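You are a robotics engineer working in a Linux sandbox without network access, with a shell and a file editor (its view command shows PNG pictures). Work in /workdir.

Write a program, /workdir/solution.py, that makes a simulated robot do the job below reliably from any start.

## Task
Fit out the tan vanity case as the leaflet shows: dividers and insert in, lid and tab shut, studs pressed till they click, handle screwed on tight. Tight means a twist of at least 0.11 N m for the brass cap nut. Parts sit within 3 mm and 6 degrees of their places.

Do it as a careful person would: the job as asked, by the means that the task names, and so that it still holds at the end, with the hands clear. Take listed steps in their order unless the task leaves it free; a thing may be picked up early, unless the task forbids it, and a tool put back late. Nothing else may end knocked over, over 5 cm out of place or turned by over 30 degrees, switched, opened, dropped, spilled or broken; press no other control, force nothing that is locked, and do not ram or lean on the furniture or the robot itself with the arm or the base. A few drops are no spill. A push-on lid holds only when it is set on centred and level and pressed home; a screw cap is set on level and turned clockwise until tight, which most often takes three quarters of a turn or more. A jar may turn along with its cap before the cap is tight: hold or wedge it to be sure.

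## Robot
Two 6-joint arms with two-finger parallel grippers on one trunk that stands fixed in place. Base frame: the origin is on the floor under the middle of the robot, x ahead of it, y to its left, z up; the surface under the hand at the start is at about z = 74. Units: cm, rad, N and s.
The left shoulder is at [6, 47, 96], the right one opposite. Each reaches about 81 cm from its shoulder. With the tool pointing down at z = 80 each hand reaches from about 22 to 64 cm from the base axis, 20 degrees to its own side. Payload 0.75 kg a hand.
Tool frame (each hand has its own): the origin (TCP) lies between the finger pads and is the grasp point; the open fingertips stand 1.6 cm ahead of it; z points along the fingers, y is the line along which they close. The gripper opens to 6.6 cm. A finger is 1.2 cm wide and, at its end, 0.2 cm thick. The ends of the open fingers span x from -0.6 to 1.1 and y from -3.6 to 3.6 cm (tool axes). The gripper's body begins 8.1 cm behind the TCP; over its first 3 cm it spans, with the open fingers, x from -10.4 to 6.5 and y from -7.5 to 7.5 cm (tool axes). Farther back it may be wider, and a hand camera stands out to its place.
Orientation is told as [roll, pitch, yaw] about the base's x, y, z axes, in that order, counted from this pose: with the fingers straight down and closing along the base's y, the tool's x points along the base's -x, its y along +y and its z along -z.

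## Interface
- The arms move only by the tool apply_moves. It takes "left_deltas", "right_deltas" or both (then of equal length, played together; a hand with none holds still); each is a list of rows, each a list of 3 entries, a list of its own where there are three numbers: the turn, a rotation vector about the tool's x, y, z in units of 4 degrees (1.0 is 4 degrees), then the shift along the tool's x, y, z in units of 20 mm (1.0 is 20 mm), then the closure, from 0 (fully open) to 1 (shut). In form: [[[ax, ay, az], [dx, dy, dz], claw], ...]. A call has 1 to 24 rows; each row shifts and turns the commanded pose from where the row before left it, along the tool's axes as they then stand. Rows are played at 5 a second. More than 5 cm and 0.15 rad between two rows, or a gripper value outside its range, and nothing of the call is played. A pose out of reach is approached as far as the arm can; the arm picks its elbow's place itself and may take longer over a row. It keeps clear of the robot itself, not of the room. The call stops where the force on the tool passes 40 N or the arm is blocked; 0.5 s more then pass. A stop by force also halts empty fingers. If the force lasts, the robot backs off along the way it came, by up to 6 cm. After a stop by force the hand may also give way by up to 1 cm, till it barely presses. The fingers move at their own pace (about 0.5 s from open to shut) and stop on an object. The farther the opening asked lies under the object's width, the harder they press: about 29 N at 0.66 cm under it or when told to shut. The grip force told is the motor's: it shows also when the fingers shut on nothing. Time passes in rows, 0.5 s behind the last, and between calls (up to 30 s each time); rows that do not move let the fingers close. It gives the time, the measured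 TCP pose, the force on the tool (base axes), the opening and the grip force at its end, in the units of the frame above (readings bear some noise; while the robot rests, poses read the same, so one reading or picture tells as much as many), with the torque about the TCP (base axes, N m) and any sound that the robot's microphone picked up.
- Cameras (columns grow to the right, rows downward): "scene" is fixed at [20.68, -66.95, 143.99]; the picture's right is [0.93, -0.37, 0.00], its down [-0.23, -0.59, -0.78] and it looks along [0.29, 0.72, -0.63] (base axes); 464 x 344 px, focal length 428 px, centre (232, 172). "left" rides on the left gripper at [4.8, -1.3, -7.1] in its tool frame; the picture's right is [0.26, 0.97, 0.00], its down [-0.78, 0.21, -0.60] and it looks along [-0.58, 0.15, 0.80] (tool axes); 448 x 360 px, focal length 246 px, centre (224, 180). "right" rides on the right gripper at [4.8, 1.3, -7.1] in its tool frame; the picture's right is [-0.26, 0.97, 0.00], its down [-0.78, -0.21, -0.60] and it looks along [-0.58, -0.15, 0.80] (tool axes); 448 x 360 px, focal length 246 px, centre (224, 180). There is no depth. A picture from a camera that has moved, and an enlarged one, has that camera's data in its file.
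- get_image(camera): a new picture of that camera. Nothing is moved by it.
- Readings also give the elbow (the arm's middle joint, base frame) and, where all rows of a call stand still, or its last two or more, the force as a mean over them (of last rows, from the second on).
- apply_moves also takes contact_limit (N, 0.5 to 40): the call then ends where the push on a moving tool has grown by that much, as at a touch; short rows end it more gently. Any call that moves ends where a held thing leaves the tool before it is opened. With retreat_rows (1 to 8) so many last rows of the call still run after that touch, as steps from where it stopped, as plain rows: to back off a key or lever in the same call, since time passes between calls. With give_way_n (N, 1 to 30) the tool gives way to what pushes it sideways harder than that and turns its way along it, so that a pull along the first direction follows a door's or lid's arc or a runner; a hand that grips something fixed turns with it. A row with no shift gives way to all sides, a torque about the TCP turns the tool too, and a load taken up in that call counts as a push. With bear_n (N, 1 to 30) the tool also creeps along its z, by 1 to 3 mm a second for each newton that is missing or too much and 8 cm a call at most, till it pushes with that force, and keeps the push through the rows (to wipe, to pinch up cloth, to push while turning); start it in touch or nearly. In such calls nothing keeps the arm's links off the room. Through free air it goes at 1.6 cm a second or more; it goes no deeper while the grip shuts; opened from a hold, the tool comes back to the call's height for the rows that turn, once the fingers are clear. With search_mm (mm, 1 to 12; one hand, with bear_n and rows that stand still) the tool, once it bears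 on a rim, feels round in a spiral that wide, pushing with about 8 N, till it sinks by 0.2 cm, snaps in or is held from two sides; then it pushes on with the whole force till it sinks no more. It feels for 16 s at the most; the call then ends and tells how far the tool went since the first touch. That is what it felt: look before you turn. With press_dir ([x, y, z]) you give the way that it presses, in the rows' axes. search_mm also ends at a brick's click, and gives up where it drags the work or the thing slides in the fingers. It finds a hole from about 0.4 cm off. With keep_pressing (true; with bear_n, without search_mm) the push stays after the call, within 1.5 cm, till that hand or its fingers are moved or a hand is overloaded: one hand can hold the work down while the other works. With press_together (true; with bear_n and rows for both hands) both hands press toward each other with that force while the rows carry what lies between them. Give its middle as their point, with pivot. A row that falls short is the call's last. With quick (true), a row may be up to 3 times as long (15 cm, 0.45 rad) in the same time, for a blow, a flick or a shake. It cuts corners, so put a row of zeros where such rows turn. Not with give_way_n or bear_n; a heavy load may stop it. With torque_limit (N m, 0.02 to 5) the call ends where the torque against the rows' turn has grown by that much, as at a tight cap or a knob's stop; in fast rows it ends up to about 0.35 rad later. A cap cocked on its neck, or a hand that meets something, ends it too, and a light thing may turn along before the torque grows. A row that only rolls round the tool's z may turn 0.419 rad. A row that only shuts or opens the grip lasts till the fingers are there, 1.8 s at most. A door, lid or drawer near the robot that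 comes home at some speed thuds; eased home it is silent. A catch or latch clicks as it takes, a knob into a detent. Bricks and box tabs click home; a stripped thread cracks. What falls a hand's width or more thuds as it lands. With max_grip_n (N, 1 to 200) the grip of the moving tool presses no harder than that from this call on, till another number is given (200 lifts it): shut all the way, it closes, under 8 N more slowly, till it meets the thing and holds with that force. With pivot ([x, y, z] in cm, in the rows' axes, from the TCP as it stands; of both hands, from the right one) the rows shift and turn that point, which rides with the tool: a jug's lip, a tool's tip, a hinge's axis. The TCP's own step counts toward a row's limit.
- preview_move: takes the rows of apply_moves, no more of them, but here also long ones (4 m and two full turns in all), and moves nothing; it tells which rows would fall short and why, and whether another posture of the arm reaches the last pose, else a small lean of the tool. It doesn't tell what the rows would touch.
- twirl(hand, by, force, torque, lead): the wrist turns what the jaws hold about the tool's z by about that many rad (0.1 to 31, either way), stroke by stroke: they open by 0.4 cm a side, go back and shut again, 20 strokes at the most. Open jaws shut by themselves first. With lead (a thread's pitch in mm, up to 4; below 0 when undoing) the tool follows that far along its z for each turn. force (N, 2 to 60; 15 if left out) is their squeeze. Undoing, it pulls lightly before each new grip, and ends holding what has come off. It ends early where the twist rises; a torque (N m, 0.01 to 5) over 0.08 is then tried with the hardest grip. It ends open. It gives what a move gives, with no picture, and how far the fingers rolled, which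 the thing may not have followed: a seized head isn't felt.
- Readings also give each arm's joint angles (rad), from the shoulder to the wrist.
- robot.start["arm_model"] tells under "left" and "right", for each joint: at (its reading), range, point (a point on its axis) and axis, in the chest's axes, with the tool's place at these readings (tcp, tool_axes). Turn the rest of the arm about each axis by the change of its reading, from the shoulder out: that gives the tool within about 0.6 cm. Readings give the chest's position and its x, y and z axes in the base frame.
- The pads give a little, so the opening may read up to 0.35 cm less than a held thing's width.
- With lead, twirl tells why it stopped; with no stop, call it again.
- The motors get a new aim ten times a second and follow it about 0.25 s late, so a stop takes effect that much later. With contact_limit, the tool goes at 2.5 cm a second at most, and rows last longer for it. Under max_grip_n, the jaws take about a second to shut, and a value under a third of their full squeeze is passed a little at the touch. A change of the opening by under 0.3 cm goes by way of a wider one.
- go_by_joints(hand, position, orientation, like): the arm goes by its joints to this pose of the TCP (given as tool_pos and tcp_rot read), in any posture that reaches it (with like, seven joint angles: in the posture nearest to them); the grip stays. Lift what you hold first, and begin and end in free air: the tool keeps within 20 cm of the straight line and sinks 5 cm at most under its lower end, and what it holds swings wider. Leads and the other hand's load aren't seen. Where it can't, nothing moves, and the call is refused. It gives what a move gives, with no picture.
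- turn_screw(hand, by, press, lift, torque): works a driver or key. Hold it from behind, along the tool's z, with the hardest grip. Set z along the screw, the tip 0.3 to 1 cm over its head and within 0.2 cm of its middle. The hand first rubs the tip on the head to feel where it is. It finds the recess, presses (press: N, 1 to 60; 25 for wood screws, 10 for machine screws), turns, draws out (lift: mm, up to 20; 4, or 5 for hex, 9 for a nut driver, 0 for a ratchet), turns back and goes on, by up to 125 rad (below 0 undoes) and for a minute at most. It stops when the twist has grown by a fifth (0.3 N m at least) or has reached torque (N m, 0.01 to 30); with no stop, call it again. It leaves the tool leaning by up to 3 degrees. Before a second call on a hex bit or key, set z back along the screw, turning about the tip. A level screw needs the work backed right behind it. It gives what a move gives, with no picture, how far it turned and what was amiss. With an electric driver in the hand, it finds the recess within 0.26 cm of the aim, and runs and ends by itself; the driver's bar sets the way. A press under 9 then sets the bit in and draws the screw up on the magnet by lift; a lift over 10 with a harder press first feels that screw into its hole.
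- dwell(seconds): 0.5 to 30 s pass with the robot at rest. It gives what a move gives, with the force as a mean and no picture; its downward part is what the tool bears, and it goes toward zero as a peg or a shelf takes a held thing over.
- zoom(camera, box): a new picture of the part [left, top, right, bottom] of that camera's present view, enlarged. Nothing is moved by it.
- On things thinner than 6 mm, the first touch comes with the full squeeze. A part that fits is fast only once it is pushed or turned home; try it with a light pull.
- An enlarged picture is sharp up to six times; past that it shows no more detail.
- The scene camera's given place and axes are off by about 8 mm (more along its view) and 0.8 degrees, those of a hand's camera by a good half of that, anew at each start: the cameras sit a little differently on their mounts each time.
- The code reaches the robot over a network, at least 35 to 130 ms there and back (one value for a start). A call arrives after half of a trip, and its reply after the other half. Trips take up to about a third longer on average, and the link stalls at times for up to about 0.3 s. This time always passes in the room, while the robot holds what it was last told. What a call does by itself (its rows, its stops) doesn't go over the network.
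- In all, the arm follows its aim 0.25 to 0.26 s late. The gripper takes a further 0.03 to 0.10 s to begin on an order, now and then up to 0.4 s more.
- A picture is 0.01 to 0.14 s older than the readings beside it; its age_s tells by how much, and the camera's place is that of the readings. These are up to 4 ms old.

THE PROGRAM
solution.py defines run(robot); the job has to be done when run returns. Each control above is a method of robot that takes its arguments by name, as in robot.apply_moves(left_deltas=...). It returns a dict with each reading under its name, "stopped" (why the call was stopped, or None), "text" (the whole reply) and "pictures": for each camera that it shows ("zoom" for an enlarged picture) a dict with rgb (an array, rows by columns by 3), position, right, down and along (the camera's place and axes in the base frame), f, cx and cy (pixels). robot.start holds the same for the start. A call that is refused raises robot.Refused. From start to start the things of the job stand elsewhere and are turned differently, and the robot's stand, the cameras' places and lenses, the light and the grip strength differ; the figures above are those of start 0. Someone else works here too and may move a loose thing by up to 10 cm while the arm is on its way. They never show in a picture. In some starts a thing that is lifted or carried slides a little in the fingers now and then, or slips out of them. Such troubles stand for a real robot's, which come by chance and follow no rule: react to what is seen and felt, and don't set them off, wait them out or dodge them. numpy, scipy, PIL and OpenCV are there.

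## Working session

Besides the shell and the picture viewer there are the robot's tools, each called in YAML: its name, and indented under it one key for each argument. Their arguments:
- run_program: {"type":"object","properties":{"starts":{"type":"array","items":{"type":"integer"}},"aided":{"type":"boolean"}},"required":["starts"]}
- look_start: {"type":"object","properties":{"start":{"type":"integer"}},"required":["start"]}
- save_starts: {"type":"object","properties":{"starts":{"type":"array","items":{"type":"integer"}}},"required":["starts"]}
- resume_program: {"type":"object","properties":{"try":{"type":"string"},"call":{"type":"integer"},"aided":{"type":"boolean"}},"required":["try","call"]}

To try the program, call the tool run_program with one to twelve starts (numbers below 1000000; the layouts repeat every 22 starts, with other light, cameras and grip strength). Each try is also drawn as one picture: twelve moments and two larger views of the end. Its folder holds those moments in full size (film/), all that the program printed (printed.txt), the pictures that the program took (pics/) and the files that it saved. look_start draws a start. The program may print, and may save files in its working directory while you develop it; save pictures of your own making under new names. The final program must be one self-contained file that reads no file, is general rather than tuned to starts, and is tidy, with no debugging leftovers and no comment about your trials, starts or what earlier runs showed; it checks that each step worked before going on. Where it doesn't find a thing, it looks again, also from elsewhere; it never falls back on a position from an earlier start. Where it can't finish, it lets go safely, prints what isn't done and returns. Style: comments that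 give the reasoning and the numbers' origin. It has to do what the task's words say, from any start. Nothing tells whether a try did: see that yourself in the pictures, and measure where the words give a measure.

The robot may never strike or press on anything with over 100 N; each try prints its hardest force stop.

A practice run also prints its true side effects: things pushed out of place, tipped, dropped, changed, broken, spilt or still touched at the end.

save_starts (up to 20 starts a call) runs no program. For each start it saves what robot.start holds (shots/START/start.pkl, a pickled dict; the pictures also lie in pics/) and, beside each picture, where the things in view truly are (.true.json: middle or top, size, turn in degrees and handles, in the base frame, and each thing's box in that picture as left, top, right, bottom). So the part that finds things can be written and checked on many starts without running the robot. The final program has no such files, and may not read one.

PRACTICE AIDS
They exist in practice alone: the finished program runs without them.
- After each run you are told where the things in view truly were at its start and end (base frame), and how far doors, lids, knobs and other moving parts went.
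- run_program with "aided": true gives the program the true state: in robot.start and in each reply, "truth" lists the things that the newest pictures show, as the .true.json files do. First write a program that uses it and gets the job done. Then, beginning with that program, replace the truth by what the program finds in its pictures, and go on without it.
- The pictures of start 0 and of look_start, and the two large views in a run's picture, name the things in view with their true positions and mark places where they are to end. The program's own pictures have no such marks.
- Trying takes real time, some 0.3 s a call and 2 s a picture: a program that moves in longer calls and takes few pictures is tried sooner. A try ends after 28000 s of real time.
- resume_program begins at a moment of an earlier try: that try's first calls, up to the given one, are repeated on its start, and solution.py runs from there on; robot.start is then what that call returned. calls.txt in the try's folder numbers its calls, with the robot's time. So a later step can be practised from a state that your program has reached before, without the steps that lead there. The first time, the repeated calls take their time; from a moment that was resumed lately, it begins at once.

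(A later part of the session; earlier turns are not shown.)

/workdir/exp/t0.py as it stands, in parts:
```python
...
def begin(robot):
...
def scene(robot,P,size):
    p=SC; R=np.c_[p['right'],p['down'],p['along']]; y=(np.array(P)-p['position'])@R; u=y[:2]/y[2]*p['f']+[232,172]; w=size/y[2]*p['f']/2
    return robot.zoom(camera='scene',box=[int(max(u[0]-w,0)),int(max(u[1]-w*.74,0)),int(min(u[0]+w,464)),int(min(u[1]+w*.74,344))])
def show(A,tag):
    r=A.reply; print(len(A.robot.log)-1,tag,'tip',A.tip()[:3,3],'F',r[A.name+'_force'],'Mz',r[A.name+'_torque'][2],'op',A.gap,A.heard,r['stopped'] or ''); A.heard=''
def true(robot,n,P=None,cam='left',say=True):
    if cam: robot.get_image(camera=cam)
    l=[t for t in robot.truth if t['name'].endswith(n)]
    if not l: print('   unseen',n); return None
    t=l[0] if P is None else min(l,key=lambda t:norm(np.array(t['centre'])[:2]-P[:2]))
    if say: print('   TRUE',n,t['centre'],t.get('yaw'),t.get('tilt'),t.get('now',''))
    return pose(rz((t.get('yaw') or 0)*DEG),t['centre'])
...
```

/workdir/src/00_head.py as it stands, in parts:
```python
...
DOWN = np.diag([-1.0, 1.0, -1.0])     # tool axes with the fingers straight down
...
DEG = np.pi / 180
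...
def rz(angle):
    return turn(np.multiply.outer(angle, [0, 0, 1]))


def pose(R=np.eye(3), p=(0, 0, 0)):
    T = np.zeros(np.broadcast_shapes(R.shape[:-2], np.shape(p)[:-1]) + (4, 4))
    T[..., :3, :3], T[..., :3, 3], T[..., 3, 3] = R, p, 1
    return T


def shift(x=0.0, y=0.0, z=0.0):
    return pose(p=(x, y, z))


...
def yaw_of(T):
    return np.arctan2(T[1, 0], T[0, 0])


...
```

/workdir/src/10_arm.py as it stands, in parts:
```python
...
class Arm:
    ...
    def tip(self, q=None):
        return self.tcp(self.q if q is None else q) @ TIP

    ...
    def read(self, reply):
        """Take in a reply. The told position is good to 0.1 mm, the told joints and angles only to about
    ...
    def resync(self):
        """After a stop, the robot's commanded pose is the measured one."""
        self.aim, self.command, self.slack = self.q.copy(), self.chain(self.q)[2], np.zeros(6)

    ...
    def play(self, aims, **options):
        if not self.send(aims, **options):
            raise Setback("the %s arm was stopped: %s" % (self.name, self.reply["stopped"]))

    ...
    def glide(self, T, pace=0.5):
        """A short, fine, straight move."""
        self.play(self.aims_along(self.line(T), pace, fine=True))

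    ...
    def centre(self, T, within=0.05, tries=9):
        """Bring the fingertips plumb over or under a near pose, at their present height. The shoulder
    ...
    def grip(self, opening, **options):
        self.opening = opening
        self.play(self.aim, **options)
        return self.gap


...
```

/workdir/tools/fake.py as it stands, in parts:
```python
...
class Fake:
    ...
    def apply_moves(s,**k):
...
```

```bash
cd /workdir; cat exp/log.py exp/t0.py; cat exp/e1.py
```

```text
import pickle, time, traceback
np.set_printoptions(precision=2,suppress=True,linewidth=200)
class Log:
    def __init__(s, robot):
        s.robot = robot; s.start = robot.start; s.Refused = robot.Refused
        s.log = [('start', {}, s.strip(robot.start))]; s.truth=robot.start.get('truth')
    def strip(s, r):
        r = dict(r); r['pictures'] = {k: {a: b for a, b in v.items() if a != 'rgb'} for k, v in r.get('pictures', {}).items()}
        return r
    def __getattr__(s, n):
        if n.startswith('__'): raise AttributeError(n)
        def f(**k):
            r = getattr(s.robot, n)(**k); s.log.append((n, k, s.strip(r))); s.truth=r.get('truth',s.truth); return r
        return f
    def save(s): pickle.dump(s.log, open('log.pkl', 'wb'))
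def TP(x,y,z,yaw=0,pit=0,rol=0): return pose(rz(yaw*DEG)@ry(pit*DEG)@rx(rol*DEG)@DOWN,[x,y,z])
def run(robot):
    import sys
    L = Log(robot); out=sys.stdout; sys.stdout=open('out.txt','w',buffering=1)
    try: main(L)
    except Exception: print(traceback.format_exc()[-1500:])
    finally: L.save(); sys.stdout=out
CAL={'left':([20.9,1.7-1,0.2+2.56,-66.3,-25.9,18.2],[0.04,-.17,-.26,-2.9e-3,2.1e-3,.4e-3],[-.27,-.16,.19,4.8e-3,-.4e-3,-.8e-3]),
 'right':([-18.9,5.7,-8+8.3,55.5,-19.4,55.3],[.25,.08,-.59,-1.2e-3,-1.6e-3,-.2e-3],[-.33,.06,.51,1e-3,-2.8e-3,-.8e-3])}
def begin(robot):
    out=[]
    for h in('left','right'):
        if h not in robot.start['pictures']: robot.start['pictures'][h]=robot.get_image(camera=h)['pictures'][h]
        A=Arm(robot,h); c=[np.array(x) for x in CAL[h]]; A.offset=c[0]/1e3; A.mount=A.told_mount@twist(c[1]); A.base=pose(p=A.shoulder-[0,0,4.8])@twist(c[2])@pose(p=-A.shoulder+[0,0,4.8])
        A.opening=min(A.gap,6.6) if robot.start[h+'_finger_force']<3 else 0
        if robot.start['time']>0:
            r=robot.start; A.read(robot.go_by_joints(hand=h,position=r[h+'_tool_pos'],orientation=r[h+'_tcp_rot'],like=r[h+'_joint angles']))
        out.append(A)
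    return out
SC={'position': [13.49, -70.23, 122.71], 'right': [0.9361, -0.3516, 0.0], 'down': [-0.1463, -0.3895, -0.9094], 'along': [0.3198, 0.8513, -0.416], 'f': 472.6}
def scene(robot,P,size):
    p=SC; R=np.c_[p['right'],p['down'],p['along']]; y=(np.array(P)-p['position'])@R; u=y[:2]/y[2]*p['f']+[232,172]; w=size/y[2]*p['f']/2
    return robot.zoom(camera='scene',box=[int(max(u[0]-w,0)),int(max(u[1]-w*.74,0)),int(min(u[0]+w,464)),int(min(u[1]+w*.74,344))])
def show(A,tag):
    r=A.reply; print(len(A.robot.log)-1,tag,'tip',A.tip()[:3,3],'F',r[A.name+'_force'],'Mz',r[A.name+'_torque'][2],'op',A.gap,A.heard,r['stopped'] or ''); A.heard=''
def true(robot,n,P=None,cam='left',say=True):
    if cam: robot.get_image(camera=cam)
    l=[t for t in robot.truth if t['name'].endswith(n)]
    if not l: print('   unseen',n); return None
    t=l[0] if P is None else min(l,key=lambda t:norm(np.array(t['centre'])[:2]-P[:2]))
    if say: print('   TRUE',n,t['centre'],t.get('yaw'),t.get('tilt'),t.get('now',''))
    return pose(rz((t.get('yaw') or 0)*DEG),t['centre'])
def at(T,z): return pose(T[:3,:3],np.r_[T[:2,3],z])
def over(A,T,z):
    def high(T):
        T=at(T,z)
        while np.isnan(A.solve(T)).any(): T=pose(p=np.r_[unit((A.shoulder-T[:3,3])[:2])*.5,0])@T
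        return T
    a=high(A.tip()); b=high(T); A.follow(np.vstack([A.line(a),A.line(T,b)]))
def pick(A,T,w,z):
    A.opening=w; over(A,shift(z=2.5)@T,z); A.centre(T,0.08); A.glide(T); A.centre(T,0.07); show(A,'at'); A.grip(0); show(A,'grip')
def tool(T,x,y,z,yaw): return at(T@pose(rz(yaw*DEG)@DOWN,[x,y,0]),z)
def wiggle(A,r0,r1,n=20):
    a=np.arange(n)*1.0; r=np.linspace(r0,r1,n)
    A.play([A.aim+A.wrist_shift(r[i]*np.array([np.cos(a[i]),np.sin(a[i])]))+[0,0.004*(-1)**i,0,0,0,0] for i in range(n)]+[A.aim])
def insert(A,T,depth):
    "T: pose at first touch"
    A.glide(shift(z=0.3)@T); A.centre(T); show(A,'hover')
    def down(d):
        a=A.aim_for(A.q,np.r_[0,1,0,0,0,0])-A.aim_for(A.q,np.r_[0,A.slack[1],0,0,0,0]); A.slack[1]=1
        a[1]+=d/A.reach(A.q); A.play([A.aim+a/2,A.aim+a])
    down(A.tip()[2,3]-T[2,3]+depth); show(A,'down')
    for r0,r1 in((.08,.25),(.25,.45)):
        if A.tip()[2,3]<T[2,3]-0.5*depth: return True
        wiggle(A,r0,r1); show(A,'wiggled')
    return A.tip()[2,3]<T[2,3]-0.5*depth
def aim_at(A,name,T,P):
    A.glide(shift(z=0.8)@T); H=true(A.robot,name,P); d=P[:2]-H[:2,3]+(A.tip()-T)[:2,3]; print('   want',P[:2],'corr',d); return shift(*d)@T
def main(robot):
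    L=Arm(robot,'left'); R=Arm(robot,'right')
    rng=np.random.default_rng(0)
    R.line(pose(DOWN,[28,-35,106]))
    def tour(A,pts):
        for x,y,z,yaw,pit,rol in pts:
            T=pose(rz(np.radians(yaw))@ry(np.radians(pit))@rx(np.radians(rol))@DOWN,[x,y,z])
            if A.k.ik(T,A.q) is None: print('no ik',x,y,z); continue
            A.line(T)
            robot.get_image(camera=A.h)
    tour(L,[(30,10,104,0,0,0),(30,10,104,-40,0,0),(30,10,104,-80,0,0),(35,15,104,-80,20,0),(40,15,104,-120,10,0),(45,15,104,-160,0,0),(45,25,102,-120,0,15),(40,30,102,-90,0,-15),(30,30,100,-60,0,0),(22,25,98,-30,10,0),(22,10,100,0,10,-10),(25,0,100,30,10,0),(30,-2,102,60,0,-10),(40,0,102,80,10,-20),(50,10,103,-20,20,-30),(55,20,103,-90,0,20),(55,30,103,-130,0,0),(50,40,100,-100,-10,0),(30,35,106,0,0,0)])
    tour(R,[(30,-10,104,0,0,0),(30,-10,104,40,0,0),(30,-10,104,80,0,0),(35,-15,104,80,20,0),(40,-15,104,120,10,0),(45,-15,104,160,0,0),(45,-25,102,120,0,-15),(40,-30,102,90,0,15),(30,-30,100,60,0,0),(22,-25,98,30,10,0),(22,-10,100,0,10,10),(25,0,100,-30,10,0),(30,2,102,-60,0,10),(40,0,102,-80,10,20),(50,-10,103,20,20,30),(55,-20,103,90,0,-20),(55,-30,103,130,0,0),(50,-40,100,100,-10,0),(30,-35,106,0,0,0)])
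    # friction: single-joint staircases
    L.line(pose(DOWN,[42,20,103]))
    q=L.k.ik(L.cmd,L.q)
    for j in range(6):
        for d in [1,1,1,1,0,-1,-1,-1,-1,-1,-1,1,1]:
            q[j]+=d*0.006
            L.play([L.k.fk(q)]*3)
```

```bash
cd /workdir; cat exp/sfm.py exp/ba.py exp/fitk.py; cat exp/t5.py exp/t6.py; cat tools/fake.py tools/mont.py tools/lay.py
```

```text
import sys; sys.path.insert(0,'exp')
from base import *
import glob,json,itertools
from scipy.optimize import least_squares
from scipy.sparse import lil_matrix
import scipy.ndimage as ndi
np.set_printoptions(precision=2,suppress=True,linewidth=200)
def load(d):
    log=pickle.load(open(d+'/log.pkl','rb')); st=log[0][2]
    K={h:Kin(st['arm_model'][h]) for h in('left','right')}
    fs=sorted(f for f in glob.glob(d+'/pics/*.png') if not f.split('/')[-1].startswith('000'))
    V=[];last=st;i=0;prev={h:np.array(st[h+'_joint angles'])[JI] for h in K}
    for n,k,r in log[1:]:
        if 'time' in r: last=r
        if r['pictures']:
            f=fs[i]; i+=1
            h=k['camera']
            if h=='scene': continue
            p=list(r['pictures'].values())[0]
            u,_,v=np.linalg.svd(np.c_[p['right'],p['down'],p['along']])
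            q=np.array(last[h+'_joint angles'])[JI]
            V.append(dict(h=h,file=f,im=cv2.imread(f),C=pose(u@v,p['position']),T=read_pose(last,h),q=q,dq=q-prev[h],f=p['f'],c=np.array([p['cx'],p['cy']]),last=last)); prev[h]=q
    M={}
    for h in K:
        Ms=[inv(v['T'])@v['C'] for v in V if v['h']==h]
        if not Ms: continue
        m=np.mean(Ms,0); u,_,v=np.linalg.svd(m[:3,:3]); M[h]=pose(u@v,m[:3,3])
    for v in V: v['q']=K[v['h']].ik(v['C']@inv(M[v['h']]),v['q'])
    return log,K,M,V
def tracks(V):
    sift=cv2.SIFT_create(contrastThreshold=0.02,enable_precise_upscale=True)
    for h in('left','right'):
        ims=[v['im'].max(2) for v in V if v['h']==h]
        mask=~ndi.binary_dilation(np.percentile(ims,90,axis=0)<80,iterations=6)
        for v in V:
            if v['h']!=h: continue
            kp,de=sift.detectAndCompute(cv2.cvtColor(v['im'],cv2.COLOR_BGR2GRAY),mask.astype(np.uint8))
            v['uv']=np.array([k.pt for k in kp])+0.5; v['de']=np.sqrt(de/de.sum(1,keepdims=True))
            r=np.c_[(v['uv']-v['c'])/v['f'],np.ones(len(kp))]; v['n']=r[:,:2]; r=r@v['C'][:3,:3].T; v['ray']=r/np.linalg.norm(r,axis=1)[:,None]
    par={}
    def find(a):
        while par.setdefault(a,a)!=a: a=par[a]
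        return a
    for i,j in itertools.combinations(range(len(V)),2):
        a,b=V[i],V[j]; D=np.sqrt(np.maximum(2-2*a['de']@b['de'].T,0))
        o=np.argsort(D,1)[:,:2]; ii=np.arange(len(D)); ok=(D[ii,o[:,0]]<0.8*D[ii,o[:,1]])&(D.argmin(0)[o[:,0]]==ii)
        ii=ii[ok]; jj=o[ok,0]
        t=b['C'][:3,3]-a['C'][:3,3]; t/=np.linalg.norm(t)
        ok=np.abs(np.cross(a['ray'][ii],b['ray'][jj])@t)<0.12; ii,jj=ii[ok],jj[ok]
        if len(ii)<12: continue
        E,m=cv2.findEssentialMat(a['n'][ii],b['n'][jj],np.eye(3),cv2.RANSAC,0.999,1/246)
        if m is None or m.sum()<11: continue
        for x,y in zip(ii[m[:,0]>0],jj[m[:,0]>0]): par[find((i,x))]=find((j,y))
    G={}
    for a in list(par): G.setdefault(find(a),[]).append(a)
    return [g for g in G.values() if len(g)>=3 and len({a for a,b in g})==len(g)]
if __name__=='__main__':
  for d in sys.argv[1:]:
    log,K,M,V=load(d); G=tracks(V)
    vi=np.array([a for g in G for a,b in g]); pi=np.array([k for k,g in enumerate(G) for _ in g]); n=np.array([V[a]['n'][b] for g in G for a,b in g])
    print(len(G),len(vi),np.bincount(vi)); 
    with np.printoptions(precision=4): print(M)
    pickle.dump((K,M,[{k:v[k] for k in('h','C','q','dq','T','file')} for v in V],vi,pi,n,log[0][2]['truth']),open('tmp/sfm_'+d.split('/')[-1]+'.pkl','wb'))
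import sys; sys.path.insert(0,'exp')
from sfm import *
def tri(Cs,vi,pi,n):
    r=np.einsum('nij,nj->ni',Cs[vi,:3,:3],np.c_[n,np.ones(len(n))]); r/=np.linalg.norm(r,axis=1)[:,None]
    P=np.eye(3)-r[:,:,None]*r[:,None,:]; A=np.zeros((pi.max()+1,3,3)); b=np.zeros((pi.max()+1,3))
    np.add.at(A,pi,P); np.add.at(b,pi,np.einsum('nij,nj->ni',P,Cs[vi,:3,3]))
    return np.linalg.solve(A+1e-9*np.eye(3),b[...,None])[...,0]
def skew(v):
    S=np.zeros(v.shape[:-1]+(3,3)); S[...,0,1]=-v[...,2];S[...,0,2]=v[...,1];S[...,1,0]=v[...,2];S[...,1,2]=-v[...,0];S[...,2,0]=-v[...,1];S[...,2,1]=v[...,0]; return S
def ba(fun,x,sig,vi,pi,n,X=None,Xp=None,scales=(20,10,5,3,2,1,1,0.7,0.7,0.7,0.7,0.7)):
    if X is None: X=tri(fun(x),vi,pi,n)
    N=len(X); nv=vi.max()+1
    for sc in scales:
        Cs=fun(x); nv=len(Cs)
        G=np.zeros((nv,6,len(x)))
        Ci=np.linalg.inv(Cs)
        for k in range(len(x)):
            x2=x.copy(); x2[k]+=1e-5; D=Ci@fun(x2); G[:,:,k]=np.c_[D[:,:3,3],D[:,2,1],D[:,0,2],D[:,1,0]]/1e-5
        G=G.reshape(nv*6,-1)
        Y=np.einsum('nji,nj->ni',Cs[vi,:3,:3],X[pi]-Cs[vi,:3,3]); bad=Y[:,2]<5; Y[bad,2]=5
        r=(Y[:,:2]/Y[:,2:]-n)*246
        Jp=np.zeros((len(n),2,3)); Jp[:,0,0]=Jp[:,1,1]=1/Y[:,2]; Jp[:,:,2]=-Y[:,:2]/Y[:,2:]**2; Jp*=246
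        w=1/(1+(r**2).sum(1)/sc**2)/max(sc/2,0.4)**2*~bad
        JX=Jp@Cs[vi,:3,:3].transpose(0,2,1); JC=np.concatenate([-Jp,Jp@skew(Y)],2)
        U=np.zeros((nv,6,6)); np.add.at(U,vi,w[:,None,None]*JC.transpose(0,2,1)@JC)
        Vv=np.zeros((N,3,3))+1e-3*np.eye(3); np.add.at(Vv,pi,w[:,None,None]*JX.transpose(0,2,1)@JX)
        W=np.zeros((N,nv,6,3)); W[pi,vi]=w[:,None,None]*JC.transpose(0,2,1)@JX; W=W.reshape(N,nv*6,3)
        gc=np.zeros((nv,6)); np.add.at(gc,vi,w[:,None]*np.einsum('nij,ni->nj',JC,r))
        gx=np.zeros((N,3)); np.add.at(gx,pi,w[:,None]*np.einsum('nij,ni->nj',JX,r))
        if Xp:
            for k,p in Xp.items(): Vv[k]+=np.eye(3)/0.05**2; gx[k]+=(X[k]-p)/0.05**2
        Vi=np.linalg.inv(Vv); WV=W@Vi
        import scipy.linalg as sl
        S=sl.block_diag(*U)-np.tensordot(WV,W,([0,2],[0,2])); g=gc.ravel()-np.einsum('nij,nj->i',WV,gx)
        dx=-np.linalg.solve(G.T@S@G+np.diag(1/sig**2),G.T@g+x/sig**2)
        X=X-np.einsum('nij,nj->ni',Vi,gx+np.einsum('nij,i->nj',W,G@dx)); x=x+dx
    e=np.linalg.norm(r,axis=1); print('median px',np.median(e),'inl',(e<1.5).mean())
    return x,X,e
def brass(im):
    f=cv2.GaussianBlur(im,(0,0),0.7).astype(float)+1
    g=np.median(f[(f.min(2)>70)],0); f=f/g
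    y=(f[...,1]-f[...,0])/(f[...,1]+f[...,0]); m=(y>0.16)&(f[...,2]>0.2)
    m=ndi.binary_fill_holes(m); lab,k=ndi.label(m); out=[]
    for i in range(1,k+1):
        ys,xs=np.nonzero(lab==i)
        if 15<len(ys)<900 and len(ys)>0.6*(np.ptp(xs)+1)*(np.ptp(ys)+1) and xs.min()>0 and ys.min()>0 and xs.max()<447: out.append([xs.mean()+0.5,ys.mean()+0.5])
    return np.array(out).reshape(-1,2)
if __name__=='__main__':
  for d in sys.argv[1:]:
    K,M,V,vi,pi,n,tr=pickle.load(open('tmp/sfm_'+d+'.pkl','rb'))
    C0=np.array([v['C'] for v in V])
    def free(x):
        x=x.reshape(-1,6); D=np.tile(np.eye(4),(len(x),1,1)); D[:,:3,:3]=Rot.from_rotvec(x[:,3:]).as_matrix(); D[:,:3,3]=x[:,:3]; return C0@D
    sig=np.tile([1,1,1,.05,.05,.05],len(V))
    x,X,e=ba(free,np.zeros(len(sig)),sig,vi,pi,n)
    B=[brass(cv2.imread(v['file'])) for v in V]
    N=len(X);base=(vi,pi,n)
    for rad in(12,3):
        vi,pi,n=base; Cs=free(x); Xp={}; X=X[:N]
        for t in tr:
            if not t['name'].startswith('brass'): continue
            k=len(X); X=np.vstack([X,t['centre']]); Xp[k]=np.array(t['centre'])+[0,0,0.3*('stud' in t['name'])]
            for i,C in enumerate(Cs):
                y=(X[k]-C[:3,3])@C[:3,:3]
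                if y[2]<1 or not len(B[i]): continue
                dd=np.linalg.norm(B[i]-(y[:2]/y[2]*246.3+[224,180]),axis=1)
                if dd.min()<rad: vi=np.r_[vi,i];pi=np.r_[pi,k];n=np.vstack([n,(B[i][dd.argmin()]-[224,180])/246.3])
        x,X,e=ba(free,x,sig,vi,pi,n,X,Xp); print('brass',len(e[pi>=N]),np.median(e[pi>=N]))
    Cs=free(x)
    pickle.dump((K,M,V,vi,pi,n,X,Xp,Cs),open('tmp/ba_'+d+'.pkl','wb'))
    for v,C in zip(V,Cs):
        h=v['h']; q=K[h].ik(C@inv(M[h]),v['q'])
        if d.endswith('3'): print(h[0],v['q'],np.sign(v['dq']).astype(int),np.round((q-v['q'])*1000),(C@inv(M[h])-v['C']@inv(M[h]))[:3,3])
import sys; sys.path.insert(0,'exp')
from ba import *
np.set_printoptions(precision=1,suppress=True,linewidth=200)
def se3(x): return pose(rotv(x[3:]),x[:3])
def grav(k,q):
    T,J=k.fk(q,True); A,P=k.A,k.P
    com=[(P[1]*0.3+P[2]*0.7,0.8,2),(P[2]*.5+P[3]*.5,0.32,3),((P[3]+P[4])/2,0.41,4),(P[4]+T[:3,2]*9,0.7,5)]
    t=np.zeros(6)
    for c,m,n in com: t[:n]+=np.einsum('ij,ij->i',A[:n],np.cross(c-P[:n],[0,0,-9.81*m]))/100
    return t
if __name__=='__main__':
 for d in sys.argv[1:]:
  K,M,V,vi,pi,n,X,Xp,Cs=pickle.load(open('tmp/ba_'+d+'.pkl','rb'))
  for v in V: v['g']=grav(K[v['h']],v['q'])
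  for name,sb,sg,sv in(('off+mount',1e-6,1e-6,0),('+sag',1e-6,0.01,0),('+base',1,0.01,0),('+view',1e-6,0.01,0.005),('+view+base',1,0.01,0.005)):
    def fun(x):
        out=[]
        for i,v in enumerate(V):
            h=v['h']; y=x[:24] if h=='left' else x[24:48]
            out.append(pose(np.eye(3),K[h].pt[0])@se3(y[12:18])@pose(np.eye(3),-K[h].pt[0])@K[h].fk(v['q']+y[:6]+y[18:24]*v['g']+(x[48+6*i:54+6*i] if sv else 0))@M[h]@se3(y[6:12]))
        return np.array(out)
    s=np.r_[[0.05]*6,[.3]*3,[.01]*3,[.5*sb]*3,[.01*sb]*3,[sg]*6]; s=np.r_[s,s,[sv]*(6*len(V) if sv else 0)]
    print(d,name,end=' '); x,X2,e=ba(fun,np.zeros(len(s)),s,vi,pi,n,X.copy(),Xp,scales=(20,5,3,1,0.7,0.7,0.7))
    if name!='off+mount' and name!='+sag':
      for y in(x[:24],x[24:48]): print('   off',y[:6]*1e3,'mount',y[6:9]*10,y[9:12]*1e3,'base',y[12:15]*10,y[15:18]*1e3,'sag',y[18:]*1e3)
    if sv: print('  sd',x[48:].reshape(-1,6).std(0)*1e3, 'corr',[round(np.corrcoef(x[48:].reshape(-1,6)[:,j],np.sign([v['dq'][j] for v in V]))[0,1],2).item() for j in range(6)])
def main(robot):
    L,R=begin(robot); L.grip(2.6); L.follow(L.line(at(L.tip(),90))); L.follow(L.line(TP(42,35,92,-20)))
    C=pose(rz(42*DEG),[40.5,22.8,77.9])
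    for P,Q,w in(((36.9,-14.5,75.15),(37,4,74.15),4.2),((45.6,-12.4,75.7),(41,5.5,74.7),3)):
        pick(R,TP(*P,45,-15),w,90); R.glide(shift(z=2)@R.tip()); T=TP(*Q,57,-15); over(R,shift(z=1.5)@T,84); R.glide(T); show(R,'put'); R.grip(w); R.follow(R.line(shift(-2,-3,8)@T))
    R.follow(R.line(TP(36,-20,95,40))); R.follow(R.line(TP(36,-44,104,10)))
    for G,x in((TP(58.9,6.9,74.33,-37,-28),6),(TP(37,4,74.15,-50),-6)):
        pick(L,G,4.2,90); L.glide(shift(z=2)@G); H=moved(C,[[x,0,5.3]])[0]; T=pose(G[:3,:3],[*H[:2],85.2+L.tip()[2,3]*0+G[2,3]-74]); over(L,shift(z=2)@T,89); T=aim_at(L,'collar',T,H)
        ok=insert(L,T,0.6); L.glide(shift(z=-1.5)@T); L.grip(4); L.follow(L.line(at(T,89))); true(robot,'collar',H)
    Hd=pose(rz(-62*DEG),[30,30.2,75.5]); G=tool(Hd,0,0,76.0,0); pick(L,G,3,90); L.glide(shift(z=2)@G)
    C=true(robot,'vanity case',cam='scene'); T=tool(C,0,0,85.2+2,0); over(L,shift(z=2)@T,91); T=aim_at(L,'handle',T,C[:3,3]); insert(L,T,0.6); scene(robot,C[:3,3]+[0,0,6],20); true(robot,'handle',cam=None)
    L.glide(shift(z=-1.2)@T); show(L,'deep'); L.grip(3); L.follow(L.line(at(T,91))); true(robot,'handle')
    G=TP(41,5.5,74.7,-50); over(L,shift(z=6)@G,91); N=true(robot,'nut',G[:3,3]); G=TP(*N[:2,3],74.7,-50); pick(L,G,3,84); L.glide(shift(z=2)@G)
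    C=true(robot,'vanity case',cam='scene'); H=moved(C,[[-6,0,5.3]])[0]; T=TP(*H[:2],85.2+.7,100); over(L,shift(z=2)@T,91); T=aim_at(L,'nut',T,H); insert(L,T,0.3); scene(robot,H+[0,0,2],8); true(robot,'nut',H,cam=None)
    for i in range(10):
        L.play([L.aim-[0,0,0,0,0,.12*k] for k in(1,2,3,4)]); show(L,'turn'); true(robot,'nut',H)
    scene(robot,H+[0,0,2],8)
def main(robot):
    L,R=begin(robot); H=np.array([35.8,19.2,86])
    def spin(a,step,**k):
        n=int(np.ceil(abs(a)/step))
        for part in np.array_split(np.arange(n),-(-n//24)):
            aims=L.aim+np.outer(np.arange(1,len(part)+1),[0,0,0,0,0,a/n]); rows=[[[0,0,L.sense*a/n/(4*DEG)],[0,0,0],1-L.opening/6.6]]*len(part)
            L.command=L.command@pose(rz(L.sense*a/n*len(part))); L.aim=aims[-1]
            L.read(robot.apply_moves(left_deltas=rows,**k)); L.heard+=str(L.reply.get('heard',''))
            if L.reply['stopped']: L.resync(); return False
        return True
    def mean(): L.play([L.aim]*5); r=L.reply; print('   ',{k:v for k,v in r.items() if 'left' in k and ('mean' in k or 'torque' in k)},'lag6',round((L.q-L.aim)[5]*1e3,1),'q6',L.q[5].round(3))
    for i in range(9):
        L.grip(3.2); spin(2.8-L.q[5],0.41); N=true(robot,'nut',H); T=L.tip(); T=pose(T[:3,:3],[*N[:2,3],N[2,3]-0.4])@shift(0.25); 
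        L.glide(T); L.centre(T); L.grip(0); show(L,'grip')
        ok=spin(-5.5,0.2,torque_limit=0.1); show(L,'spun'); true(robot,'nut',H); true(robot,'vanity case',cam='scene')
        if not ok: break
    mean()
    for i in range(14):
        spin(-0.04,0.05); mean(); show(L,'tight'); true(robot,'nut',H,cam='scene'); true(robot,'vanity case',cam=None)
    scene(robot,H,20)
# kinematic stand-in for the robot, to catch plain coding errors before a real try
import sys,pickle; sys.path.insert(0,'/workdir')
import numpy as np, solution as S
class Fake:
    class Refused(Exception): pass
    def __init__(s,n):
        import json,glob
        s.start=pickle.load(open('/workdir/shots/%s/start.pkl'%n,'rb')); s.r=dict(s.start)
        f=glob.glob('/workdir/runs/011_start%s/log.pkl'%n)
        if f: s.start['truth']=s.r['truth']=pickle.load(open(f[0],'rb'))[0][2]['truth']
        s.A={h:S.Arm(s,h) for h in('left','right')}; s.t=0
    def apply_moves(s,**k):
        for h,A in s.A.items():
            if h+'_deltas' not in k: continue
            assert len(k[h+'_deltas'])<=24
            for a,t,c in k[h+'_deltas']:
                assert S.norm(t)*2<=5 and (S.norm(a)*4*S.DEG<=0.15 or not any(a[:2])) and 0<=c<=1,(a,t,c)
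                A.command=A.command@S.pose(S.turn(np.array(a)*4*S.DEG),np.array(t)*2); q=A.unchain(A.command); assert not np.isnan(q).any()
                A.q=np.clip(A.q,2*q-A.aim_for(q,np.ones(6)),2*q-A.aim_for(q,-np.ones(6))); s.t+=.2
            T=A.chain(A.q)[2]; s.r.update({h+'_tool_pos':T[:3,3],h+'_tcp_rot':S.Rotation.from_matrix(T[:3,:3]@S.DOWN).as_euler('xyz'),h+'_joint angles':np.insert(A.q,2,0),h+'_opening':6.6*(1-c),h+'_mean force':[0,0,0]})
        s.t+=.55; s.r['time']=s.t; s.r['stopped']=None; return dict(s.r)
    def get_image(s,**k): return dict(s.r)
    zoom=dwell=go_by_joints=get_image
if __name__=='__main__':
    F=Fake(sys.argv[1]); S.main(S.Log(F)); print(F.t)
import sys,cv2,numpy as np
# usage: mont.py out cols scale files...
out=sys.argv[1]; cols=int(sys.argv[2]); sc=float(sys.argv[3]); fs=sys.argv[4:]
ims=[]
for f in fs:
    im=cv2.imread(f)
    im=cv2.resize(im,None,fx=sc,fy=sc,interpolation=cv2.INTER_CUBIC if sc>1 else cv2.INTER_AREA)
    cv2.putText(im,'/'.join(f.split('/')[-3:]).replace('pics/','')[-34:],(3,12),cv2.FONT_HERSHEY_SIMPLEX,0.4,(0,255,255),1)
    ims.append(im)
h=max(i.shape[0] for i in ims); w=max(i.shape[1] for i in ims)
rows=(len(ims)+cols-1)//cols
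M=np.zeros((rows*h,cols*w,3),np.uint8)
for k,i in enumerate(ims):
    M[k//cols*h:k//cols*h+i.shape[0],k%cols*w:k%cols*w+i.shape[1]]=i
cv2.imwrite(out,M)
import json,pickle,sys,glob
import numpy as np
for s in sys.argv[1:]:
    st=pickle.load(open(f'shots/{s}/start.pkl','rb'))
    th={}
    for c in('scene','left','right'):
        for t in json.load(open(f'shots/{s}/pics/000_{c}.true.json'))['things']:
            th[(t['name'],tuple(t['centre']))]=t
    p=st['pictures']
    print('==',s,'chest',st['chest position'],'scene',p['scene']['position'],p['scene']['f'],p['scene']['rgb'].shape,'fL',p['left']['f'],p['right']['f'],p['left']['rgb'].shape,'L',st['left_tool_pos'],'R',st['right_tool_pos'], st['arm_model']['left']['point'][1])
    o=[]
    for k,t in sorted(th.items()):
        n=t['name'].split()[-1][:6]
        if n=='divide': n=t['name'][:5]
        o.append(f"{n}{t['centre']} y{t.get('yaw','')}" + (f" T{t['tilt']}" if t.get('tilt') else '')+(f" now{t['now']}" if 'now' in t else ''))
    print('; '.join(o).replace(', ',','))
```

View /workdir/start0/pics/000_scene.png

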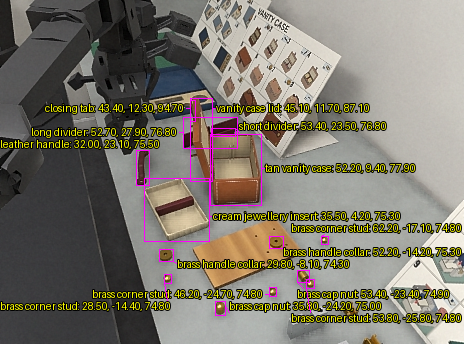

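```bash
cd /workdir; cat runs/022_start5/out.txt | head -60; cat > exp/t7.py <<'E'
def main(robot):
    L,R=begin(robot); H=np.array([35.8,19.2,86])
    def spin(a,step,**k):
        n=int(np.ceil(abs(a)/step)); u=round(a/n/(4*DEG),2); a=u*n*4*DEG
        for part in np.array_split(np.arange(n),-(-n//24)):
            aims=L.aim+np.outer(np.arange(1,len(part)+1),[0,0,0,0,0,a/n]); rows=[[[0,0,L.sense*u],[0,0,0],1-L.opening/6.6]]*len(part)
            L.command=L.command@pose(rz(L.sense*a/n*len(part))); L.aim=aims[-1]
            L.read(robot.apply_moves(left_deltas=rows,**k)); L.heard+=str(L.reply.get('heard',''))
            if L.reply['stopped']: print(L.reply['text']); L.resync(); return False
        return True
    def mean(): L.play([L.aim]*3); r=L.reply; print('   ',{k:v for k,v in r.items() if 'left' in k and ('mean' in k or 'torque' in k)},'lag6',round((L.q-L.aim)[5]*1e3,1),'q6',L.q[5].round(3))
    for i in range(9):
        L.grip(2.5); spin(2.8-L.q[5],0.41); N=true(robot,'nut',H); true(robot,'vanity case',cam='scene'); T=L.tip(); T=pose(rz(yaw_of(T@pose(DOWN)))@DOWN,[*N[:2,3],N[2,3]-0.15])@shift(0.3); 
        L.glide(T); L.centre(T); L.grip(0); show(L,'grip'); scene(robot,H,8)
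        ok=spin(-5.5,0.15,torque_limit=0.08); show(L,'spun'); true(robot,'nut',H); true(robot,'vanity case',cam='scene')
        if not ok: break
    mean()
    for i in range(16):
        spin(-0.04,0.05); mean(); show(L,'tight'); true(robot,'nut',H,cam='scene'); true(robot,'vanity case',cam=None)
    scene(robot,H,20)
E
cat src/00_head.py src/10_arm.py exp/log.py exp/t0.py exp/t7.py > solution.py
```

```text
   TRUE nut [35.8, 19.2, 85.8] -139.0 0 
10 grip tip [35.96 19.06 84.83] F [-3.6, 3.7, 0.9] Mz 0.01 op 1.65  
12 spun tip [36.12 19.26 84.75] F [-1.4, 1.0, 2.7] Mz 0.03 op 1.58  
   TRUE nut [35.8, 19.2, 85.8] -84.0 0 
   TRUE vanity case [40.3, 23.1, 77.9] 40.0 0 
   TRUE nut [35.8, 19.4, 85.8] -85.0 0 
22 grip tip [35.94 19.18 86.11] F [1.6, -2.1, 0.0] Mz 0.01 op 1.65  
24 spun tip [36.15 19.39 86.19] F [0.6, -1.5, -0.6] Mz 0.0 op 1.62  
   TRUE nut [35.8, 19.4, 85.7] -38.0 1 
   TRUE vanity case [40.4, 23.2, 77.9] 40.0 0 
   TRUE nut [35.8, 19.3, 85.7] -38.0 0 
33 grip tip [35.94 19.18 84.71] F [-0.2, 0.3, 3.1] Mz -0.03 op 1.58  
35 spun tip [36.07 19.41 84.65] F [0.8, -1.1, 2.9] Mz 0.01 op 1.58  
   TRUE nut [35.7, 19.4, 85.6] 6.0 0 
   TRUE vanity case [40.3, 23.2, 77.9] 40.0 0 
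   TRUE nut [35.8, 19.5, 85.6] 17.0 0 
45 grip tip [35.95 19.36 85.45] F [-0.1, 0.2, 0.2] Mz 0.03 op 1.68  
47 spun tip [36.07 19.48 85.52] F [0.9, -2.1, 0.5] Mz 0.03 op 1.65  
   TRUE nut [35.8, 19.4, 85.6] 60.0 1 
   TRUE vanity case [40.3, 23.3, 77.9] 41.0 0 
   TRUE nut [35.7, 19.4, 85.5] 60.0 0 
55 grip tip [35.87 19.25 84.81] F [0.1, -0.3, 5.0] Mz -0.02 op 1.62  
57 spun tip [35.82 19.44 84.69] F [-1.5, 0.8, 4.5] Mz -0.01 op 1.58  
   TRUE nut [35.5, 19.4, 85.4] 98.0 0 
   TRUE vanity case [40.1, 23.2, 77.9] 40.0 0 
   TRUE nut [32.6, 21.3, 85.4] 73.0 0 
68 grip tip [32.73 21.1  85.39] F [2.0, -2.5, -2.1] Mz 0.06 op 0.0  
70 spun tip [32.83 21.35 85.48] F [2.2, -2.3, -2.0] Mz 0.02 op 0.0  
   TRUE nut [31.6, 22.9, 85.4] 70.0 0 
   TRUE vanity case [37.0, 25.5, 77.9] 26.0 0 
   TRUE nut [27.4, 23.0, 85.4] 66.0 0 
83 grip tip [27.49 22.81 85.04] F [1.5, -2.1, 0.5] Mz 0.02 op 0.0  
85 spun tip [27.71 23.1  85.03] F [1.1, -2.1, -1.4] Mz 0.0 op 0.0  
   TRUE nut [25.1, 24.6, 85.4] 60.0 0 
   TRUE vanity case [30.6, 26.8, 77.9] 22.0 0 
   TRUE nut [23.9, 26.0, 85.4] 48.0 0 
96 grip tip [24.05 25.8  84.78] F [1.0, -1.7, -2.6] Mz 0.04 op 0.0  
98 spun tip [24.35 26.15 84.78] F [2.2, -1.7, -1.9] Mz 0.02 op 0.0  
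   TRUE nut [22.5, 28.1, 85.4] 41.0 0 
   TRUE vanity case [28.4, 29.3, 77.9] 12.0 0 
   TRUE nut [21.5, 29.5, 85.4] 28.0 0 
111 grip tip [21.71 29.43 84.99] F [2.1, -1.6, -1.1] Mz 0.0 op 0.0  
113 spun tip [22.01 29.61 85.  ] F [2.5, -1.9, -2.5] Mz -0.02 op 0.0  
   TRUE nut [20.5, 31.8, 85.4] 21.0 0 
   TRUE vanity case [26.5, 31.8, 77.9] 1.0 0 
    {'left_mean force': [1.88, -2.88, -2.16], 'left_torque': [-0.05, -0.08, -0.04]} lag6 38.6 q6 -2.714
    {'left_mean force': [1.44, -1.81, -0.44], 'left_torque': [0.09, 0.1, 0.0]} lag6 41.9 q6 -2.751
118 tight tip [22.   29.56 85.  ] F [2.1, -1.7, -0.2] Mz 0.0 op 0.0  
   TRUE nut [20.5, 31.8, 85.4] 21.0 0 
   TRUE vanity case [26.5, 31.8, 77.9] 1.0 0 
    {'left_mean force': [1.74, -1.67, -0.29], 'left_torque': [0.08, 0.11, 0.03]} lag6 41.8 q6 -2.791
121 tight tip [22.01 29.52 84.99] F [1.5, -1.9, 1.1] Mz 0.03 op 0.0  
   TRUE nut [20.5, 31.8, 85.4] 21.0 0 
   TRUE vanity case [26.5, 31.8, 77.9] 1.0 0 
    {'left_mean force': [0.23, -0.63, -1.85], 'left_torque': [-0.12, -0.16, -0.02]} lag6 33.0 q6 -2.84
124 tight tip [21.92 29.59 85.01] F [-0.1, -0.5, -1.9] Mz -0.02 op 0.0  
   TRUE nut [20.5, 31.8, 85.4] 21.0 0 
   TRUE vanity case [26.5, 31.8, 77.9] 1.0 0 
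    {'left_mean force': [1.36, -1.96, -0.4], 'left_torque': [0.08, 0.09, 0.02]} lag6 36.7 q6 -2.876
127 tight tip [21.94 29.56 85.01] F [1.5, -1.8, 0.5] Mz 0.02 op 0.0  
```

resume_program:
  try: "021_start5"
  call: 274
  aided: true

```text
start 5: the program ran to its end; ended at 505 s after 146 calls; force stops 0; side effects: vc nut0 is still touched; picture: runs/023_start5/film.png
truly, at the start (base frame, cm): tan vanity case middle [44.9, 18.1, 77.9], turned 84.0 degrees; long divider middle [47.1, 39.4, 76.8], turned 2.0 degrees; short divider middle [47.3, 35.0, 76.8], turned 2.0 degrees; cream jewellery insert middle [30.6, 9.2, 75.3], turned -100.0 degrees; leather handle middle [30.7, 29.3, 75.5], turned -60.0 degrees; brass handle collar middle [58.9, 6.9, 74.3], turned -120.0 degrees; brass handle collar middle [36.9, -14.5, 75.3], turned -136.0 degrees; brass cap nut middle [45.6, -12.4, 76.0], turned -23.0 degrees; brass cap nut middle [59.3, -21.5, 75.0], turned -102.0 degrees; brass corner stud middle [63.3, -13.0, 74.8], turned 66.0 degrees; brass corner stud middle [39.9, -0.3, 74.8], turned 6.0 degrees; brass corner stud middle [26.4, -3.8, 74.8], turned -98.0 degrees; brass corner stud middle [42.5, 5.5, 74.8], turned 170.0 degrees; closing tab middle [35.7, 19.1, 94.7], turned to 85.0 degrees (shut 0.0, open 100.0); vanity case lid middle [37.4, 19.0, 87.1], turned to 102.0 degrees (shut 0.0, open 102.0); divider stand middle [47.2, 37.2, 75.0], turned -88.0 degrees
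truly, at the end (base frame, cm): tan vanity case middle [39.8, 23.1, 77.9], turned 30.0 degrees; cream jewellery insert middle [27.7, 9.5, 75.3], turned -86.0 degrees; leather handle middle [33.6, 14.0, 85.4], turned -100.0 degrees; brass handle collar middle [46.2, 26.2, 84.5], turned -104.0 degrees; brass handle collar middle [34.6, 20.1, 83.6], turned -130.0 degrees; brass cap nut middle [34.6, 20.0, 85.3], turned 102.0 degrees; brass cap nut middle [59.3, -21.5, 75.0], turned -102.0 degrees; brass corner stud middle [63.3, -13.0, 74.8], turned 66.0 degrees; brass corner stud middle [39.9, -0.3, 74.8], turned 6.0 degrees; brass corner stud middle [26.4, -3.8, 74.8], turned -98.0 degrees; brass corner stud middle [35.4, 15.7, 83.5], turned 158.0 degrees; vanity case lid middle [39.8, 23.1, 82.5], turned to -0.0 degrees (shut 0.0, open 102.0); closing tab middle [42.7, 18.1, 80.8], turned to 0.0 degrees (shut 0.0, open 100.0); brown oil bottle middle [30.8, 48.3, 77.3], turned -90.0 degrees; roller base middle [41.2, -48.0, 78.0], turned -90.0 degrees; roller cheek middle [43.5, -35.5, 76.3], turned -90.0 degrees
truly, parts that move: closing tab turns from 0 (shut) to 100 (open) degrees: 85 at the start, 0 to 85 on the way, 0 at the end; vanity case lid turns from 0 (shut) to 102 (open) degrees: 102 at the start, -0 to 102 on the way, -0 at the end
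```

```bash
cd /workdir; tools/out
```

```text
 TRUE nut [35.5, 19.6, 85.8] -104.0 0 
 TRUE vanity case [40.1, 23.4, 77.9] 39.0 0 
12 grip tip [35.63 19.38 85.2 ] F [2.2, -2.1, 1.1] Mz 0.04 op 1.68 
15 spun tip [35.77 19.77 85.22] F [1.2, -0.7, 0.5] Mz -0.02 op 1.68 
 TRUE nut [35.4, 19.7, 85.9] -59.0 0 
 TRUE vanity case [40.1, 23.4, 78.0] 38.0 0 
 TRUE nut [35.4, 19.7, 85.8] -59.0 0 
 TRUE vanity case [40.1, 23.4, 77.9] 38.0 0 
23 grip tip [35.53 19.42 85.52] F [2.2, -1.8, 0.3] Mz -0.02 op 1.68 
26 spun tip [35.8 19.63 85.65] F [3.6, -1.8, -0.8] Mz -0.03 op 1.68 
 TRUE nut [35.3, 19.6, 85.9] -13.0 0 
 TRUE vanity case [39.9, 23.3, 78.0] 38.0 1 
 TRUE nut [35.2, 19.7, 85.7] -13.0 0 
 TRUE vanity case [39.9, 23.3, 77.9] 38.0 0 
37 grip tip [35.33 19.42 85.47] F [-0.7, 0.2, -0.1] Mz -0.03 op 1.68 
40 spun tip [35.52 19.69 85.45] F [0.7, 0.1, -0.1] Mz 0.04 op 1.68 
 TRUE nut [35.1, 19.7, 85.6] 33.0 0 
 TRUE vanity case [39.8, 23.3, 77.9] 38.0 0 
 TRUE nut [35.1, 19.7, 85.6] 33.0 0 
 TRUE vanity case [39.8, 23.3, 77.9] 38.0 0 
50 grip tip [35.24 19.4 85.02] F [-2.6, 2.7, 1.1] Mz 0.04 op 1.68 
53 spun tip [35.4 19.69 84.95] F [-2.9, 3.2, -0.4] Mz 0.09 op 1.68 
 TRUE nut [35.0, 19.6, 85.5] 79.0 0 
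 TRUE vanity case [39.7, 23.3, 77.9] 37.0 0 
 TRUE nut [35.0, 19.6, 85.5] 79.0 0 
 TRUE vanity case [39.7, 23.3, 77.9] 37.0 0 
66 grip tip [35.18 19.39 85.74] F [2.1, -1.8, 0.9] Mz 0.0 op 1.68 
69 spun tip [35.32 19.7 85.71] F [3.0, -2.5, -0.4] Mz -0.05 op 1.68 
 TRUE nut [34.8, 19.7, 85.5] 125.0 0 
 TRUE vanity case [39.6, 23.3, 77.9] 37.0 0 
 TRUE nut [34.8, 19.7, 85.4] 125.0 0 
 TRUE vanity case [39.6, 23.3, 77.9] 37.0 0 
78 grip tip [34.96 19.51 84.74] F [0.9, -1.3, 4.7] Mz -0.02 op 1.68 
81 spun tip [34.97 19.77 84.67] F [-2.4, 1.4, 2.1] Mz 0.04 op 1.65 
 TRUE nut [34.6, 19.7, 85.3] 172.0 0 
 TRUE vanity case [39.5, 23.3, 77.9] 37.0 0 
 TRUE nut [34.7, 19.9, 85.3] 180.0 0 
 TRUE vanity case [39.5, 23.4, 77.9] 37.0 0 
92 grip tip [34.8 19.67 85.42] F [3.2, -3.2, 0.1] Mz -0.02 op 1.65 
time: 468.1
left_tool_pos: [34.46, 20.3, 87.07]
left_tcp_rot: [0.035, 0.05, 1.138]
left_force: [1.4, -1.4, 0.9]
left_torque: [0.23, 0.21, -0.14]
left_opening: 1.65
left_finger_force: 33.3
left_joint angles: [0.723, 0.283, 0.0, 1.855, 0.07, 1.023, 1.822]
left_elbow: [16.6, 37.71, 123.2]
right_tool_pos: [36.08, -44.74, 105.37]
right_tcp_rot: [-0.049, 0.021, 0.25]
right_force: [0.4, -0.8, 0.4]
right_torque: [-0.01, 0.0, 0.03]
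right_opening: 3.04
right_finger_force: 0.1
right_joint angles: [0.11, -0.18, 0.0, 1.792, -0.052, 1.543, -0.14]
right_elbow: [6.48, -46.91, 126.6]
left joints allow a turn about the tool's z of: [4.887, -1.222]
chest position: [-0.01, -0.01, 95.99]
chest axes: [[1.0, 0.0, 0.0], [0.0, 1.0, 0.0], [0.0, 0.0, 1.0]]
stopped in row 8 (left hand): the torque grew by the amount asked; the commanded pose is now the measured one
94 spun tip [34.48 19.76 85.41] F [1.4, -1.4, 0.9] Mz -0.14 op 1.65 stopped in row 8 (left hand): the torque grew by the amount asked; the commanded pose is now the measured one
 TRUE nut [34.6, 19.9, 85.3] 125.0 0 
 TRUE vanity case [39.4, 23.5, 77.9] 36.0 0 
 {'left_mean force': [2.01, -1.55, 0.5], 'left_torque': [0.18, 0.23, -0.08]} lag6 7.0 q6 1.829
 {'left_mean force': [0.29, -0.55, 0.68], 'left_torque': [0.11, 0.08, 0.05]} lag6 27.8 q6 1.81
99 tight tip [34.48 19.76 85.39] F [-0.1, -0.9, 0.8] Mz 0.05 op 1.65 
 TRUE nut [34.6, 19.9, 85.3] 125.0 0 
 TRUE vanity case [39.4, 23.5, 77.9] 36.0 0 
 {'left_mean force': [0.1, -0.17, 0.25], 'left_torque': [0.09, 0.01, 0.06]} lag6 23.6 q6 1.766
102 tight tip [34.47 19.77 85.39] F [-0.8, 0.5, 0.0] Mz 0.06 op 1.65 
 TRUE nut [34.6, 19.9, 85.3] 123.0 0 
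 TRUE vanity case [39.4, 23.5, 77.9] 36.0 0 
 {'left_mean force': [0.17, -0.27, -0.21], 'left_torque': [0.11, 0.07, 0.02]} lag6 26.9 q6 1.73
105 tight tip [34.46 19.79 85.39] F [0.0, -0.3, -0.4] Mz 0.02 op 1.65 
 TRUE nut [34.6, 19.9, 85.3] 122.0 0 
 TRUE vanity case [39.4, 23.5, 77.9] 36.0 0 
 {'left_mean force': [-0.13, 0.1, 0.1], 'left_torque': [0.07, -0.01, 0.06]} lag6 28.3 q6 1.691
108 tight tip [34.45 19.8 85.39] F [0.0, -0.1, 0.1] Mz 0.06 op 1.65 
 TRUE nut [34.6, 19.9, 85.3] 121.0 0 
 TRUE vanity case [39.4, 23.5, 77.9] 36.0 0 
 {'left_mean force': [-0.92, 1.17, -0.01], 'left_torque': [-0.05, -0.08, 0.11]} lag6 24.9 q6 1.648
111 tight tip [34.43 19.8 85.39] F [-1.0, 0.9, 0.7] Mz 0.11 op 1.65 
 TRUE nut [34.6, 19.9, 85.3] 120.0 0 
 TRUE vanity case [39.4, 23.5, 77.9] 36.0 0 
 {'left_mean force': [-1.1, 1.38, 0.13], 'left_torque': [-0.18, -0.08, 0.12]} lag6 32.7 q6 1.616
114 tight tip [34.42 19.8 85.39] F [-1.2, 0.6, -0.7] Mz 0.12 op 1.65 
 TRUE nut [34.6, 19.9, 85.3] 118.0 0 
 TRUE vanity case [39.4, 23.5, 77.9] 36.0 0 
 {'left_mean force': [-0.6, 1.1, 0.02], 'left_torque': [-0.05, -0.08, 0.12]} lag6 36.6 q6 1.58
117 tight tip [34.41 19.81 85.4 ] F [-0.3, 0.9, -0.5] Mz 0.12 op 1.65 
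 TRUE nut [34.6, 19.9, 85.3] 117.0 0 
 TRUE vanity case [39.4, 23.5, 77.9] 36.0 0 
 {'left_mean force': [-0.53, -0.08, -0.09], 'left_torque': [-0.05, -0.03, 0.13]} lag6 35.4 q6 1.539
120 tight tip [34.4 19.81 85.4 ] F [-0.1, -0.2, 0.0] Mz 0.13 op 1.62 
 TRUE nut [34.6, 19.9, 85.3] 115.0 0 
 TRUE vanity case [39.4, 23.5, 77.9] 36.0 0 
 {'left_mean force': [-0.48, -0.04, 0.12], 'left_torque': [-0.03, -0.05, 0.19]} lag6 38.7 q6 1.503
123 tight tip [34.39 19.83 85.4 ] F [-1.0, 0.6, 0.3] Mz 0.19 op 1.62 
 TRUE nut [34.6, 19.9, 85.3] 113.0 0 
 TRUE vanity case [39.4, 23.5, 77.9] 36.0 0 
 {'left_mean force': [-0.92, 0.12, -0.06], 'left_torque': [-0.12, -0.14, 0.12]} lag6 31.7 q6 1.456
126 tight tip [34.37 19.84 85.4 ] F [-0.7, -0.1, 0.0] Mz 0.12 op 1.62 
 TRUE nut [34.6, 19.9, 85.3] 111.0 0 
 TRUE vanity case [39.5, 23.4, 77.9] 35.0 0 
 {'left_mean force': [-0.72, 0.67, 0.07], 'left_torque': [0.05, -0.02, 0.13]} lag6 37.6 q6 1.422
129 tight tip [34.37 19.91 85.4 ] F [0.1, -0.1, 0.8] Mz 0.13 op 1.62 
 TRUE nut [34.6, 20.0, 85.3] 109.0 0 
 TRUE vanity case [39.6, 23.4, 77.9] 34.0 0 
 {'left_mean force': [-1.37, 1.32, -0.02], 'left_torque': [-0.1, -0.12, 0.14]} lag6 29.4 q6 1.374
132 tight tip [34.36 19.92 85.4 ] F [-1.4, 1.4, -0.2] Mz 0.14 op 1.62 
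 TRUE nut [34.6, 20.0, 85.3] 107.0 0 
 TRUE vanity case [39.7, 23.2, 77.9] 32.0 0 
 {'left_mean force': [-0.64, 0.03, 0.39], 'left_torque': [-0.11, -0.06, 0.13]} lag6 32.5 q6 1.337
135 tight tip [34.35 19.93 85.4 ] F [-1.1, 0.1, 0.1] Mz 0.13 op 1.62 
 TRUE nut [34.6, 20.0, 85.3] 106.0 0 
 TRUE vanity case [39.7, 23.2, 77.9] 32.0 0 
 {'left_mean force': [-1.76, 1.32, 0.13], 'left_torque': [-0.26, -0.14, 0.2]} lag6 36.9 q6 1.302
138 tight tip [34.37 19.96 85.42] F [-1.4, 1.2, 0.7] Mz 0.2 op 1.62 
 TRUE nut [34.6, 20.0, 85.3] 104.0 0 
 TRUE vanity case [39.8, 23.1, 77.9] 31.0 0 
 {'left_mean force': [-1.69, 0.94, -0.06], 'left_torque': [-0.18, -0.16, 0.14]} lag6 33.0 q6 1.258
141 tight tip [34.35 19.96 85.42] F [-1.1, 1.0, 0.2] Mz 0.14 op 1.62 
 TRUE nut [34.6, 20.0, 85.3] 103.0 0 
 TRUE vanity case [39.8, 23.1, 77.9] 31.0 0 
 {'left_mean force': [-0.17, -0.2, 0.64], 'left_torque': [-0.02, -0.01, 0.18]} lag6 32.4 q6 1.218
144 tight tip [34.33 19.97 85.42] F [-0.5, -0.4, 0.0] Mz 0.18 op 1.62 
 TRUE nut [34.6, 20.0, 85.3] 102.0 0 
 TRUE vanity case [39.8, 23.1, 77.9] 30.0 0 
```

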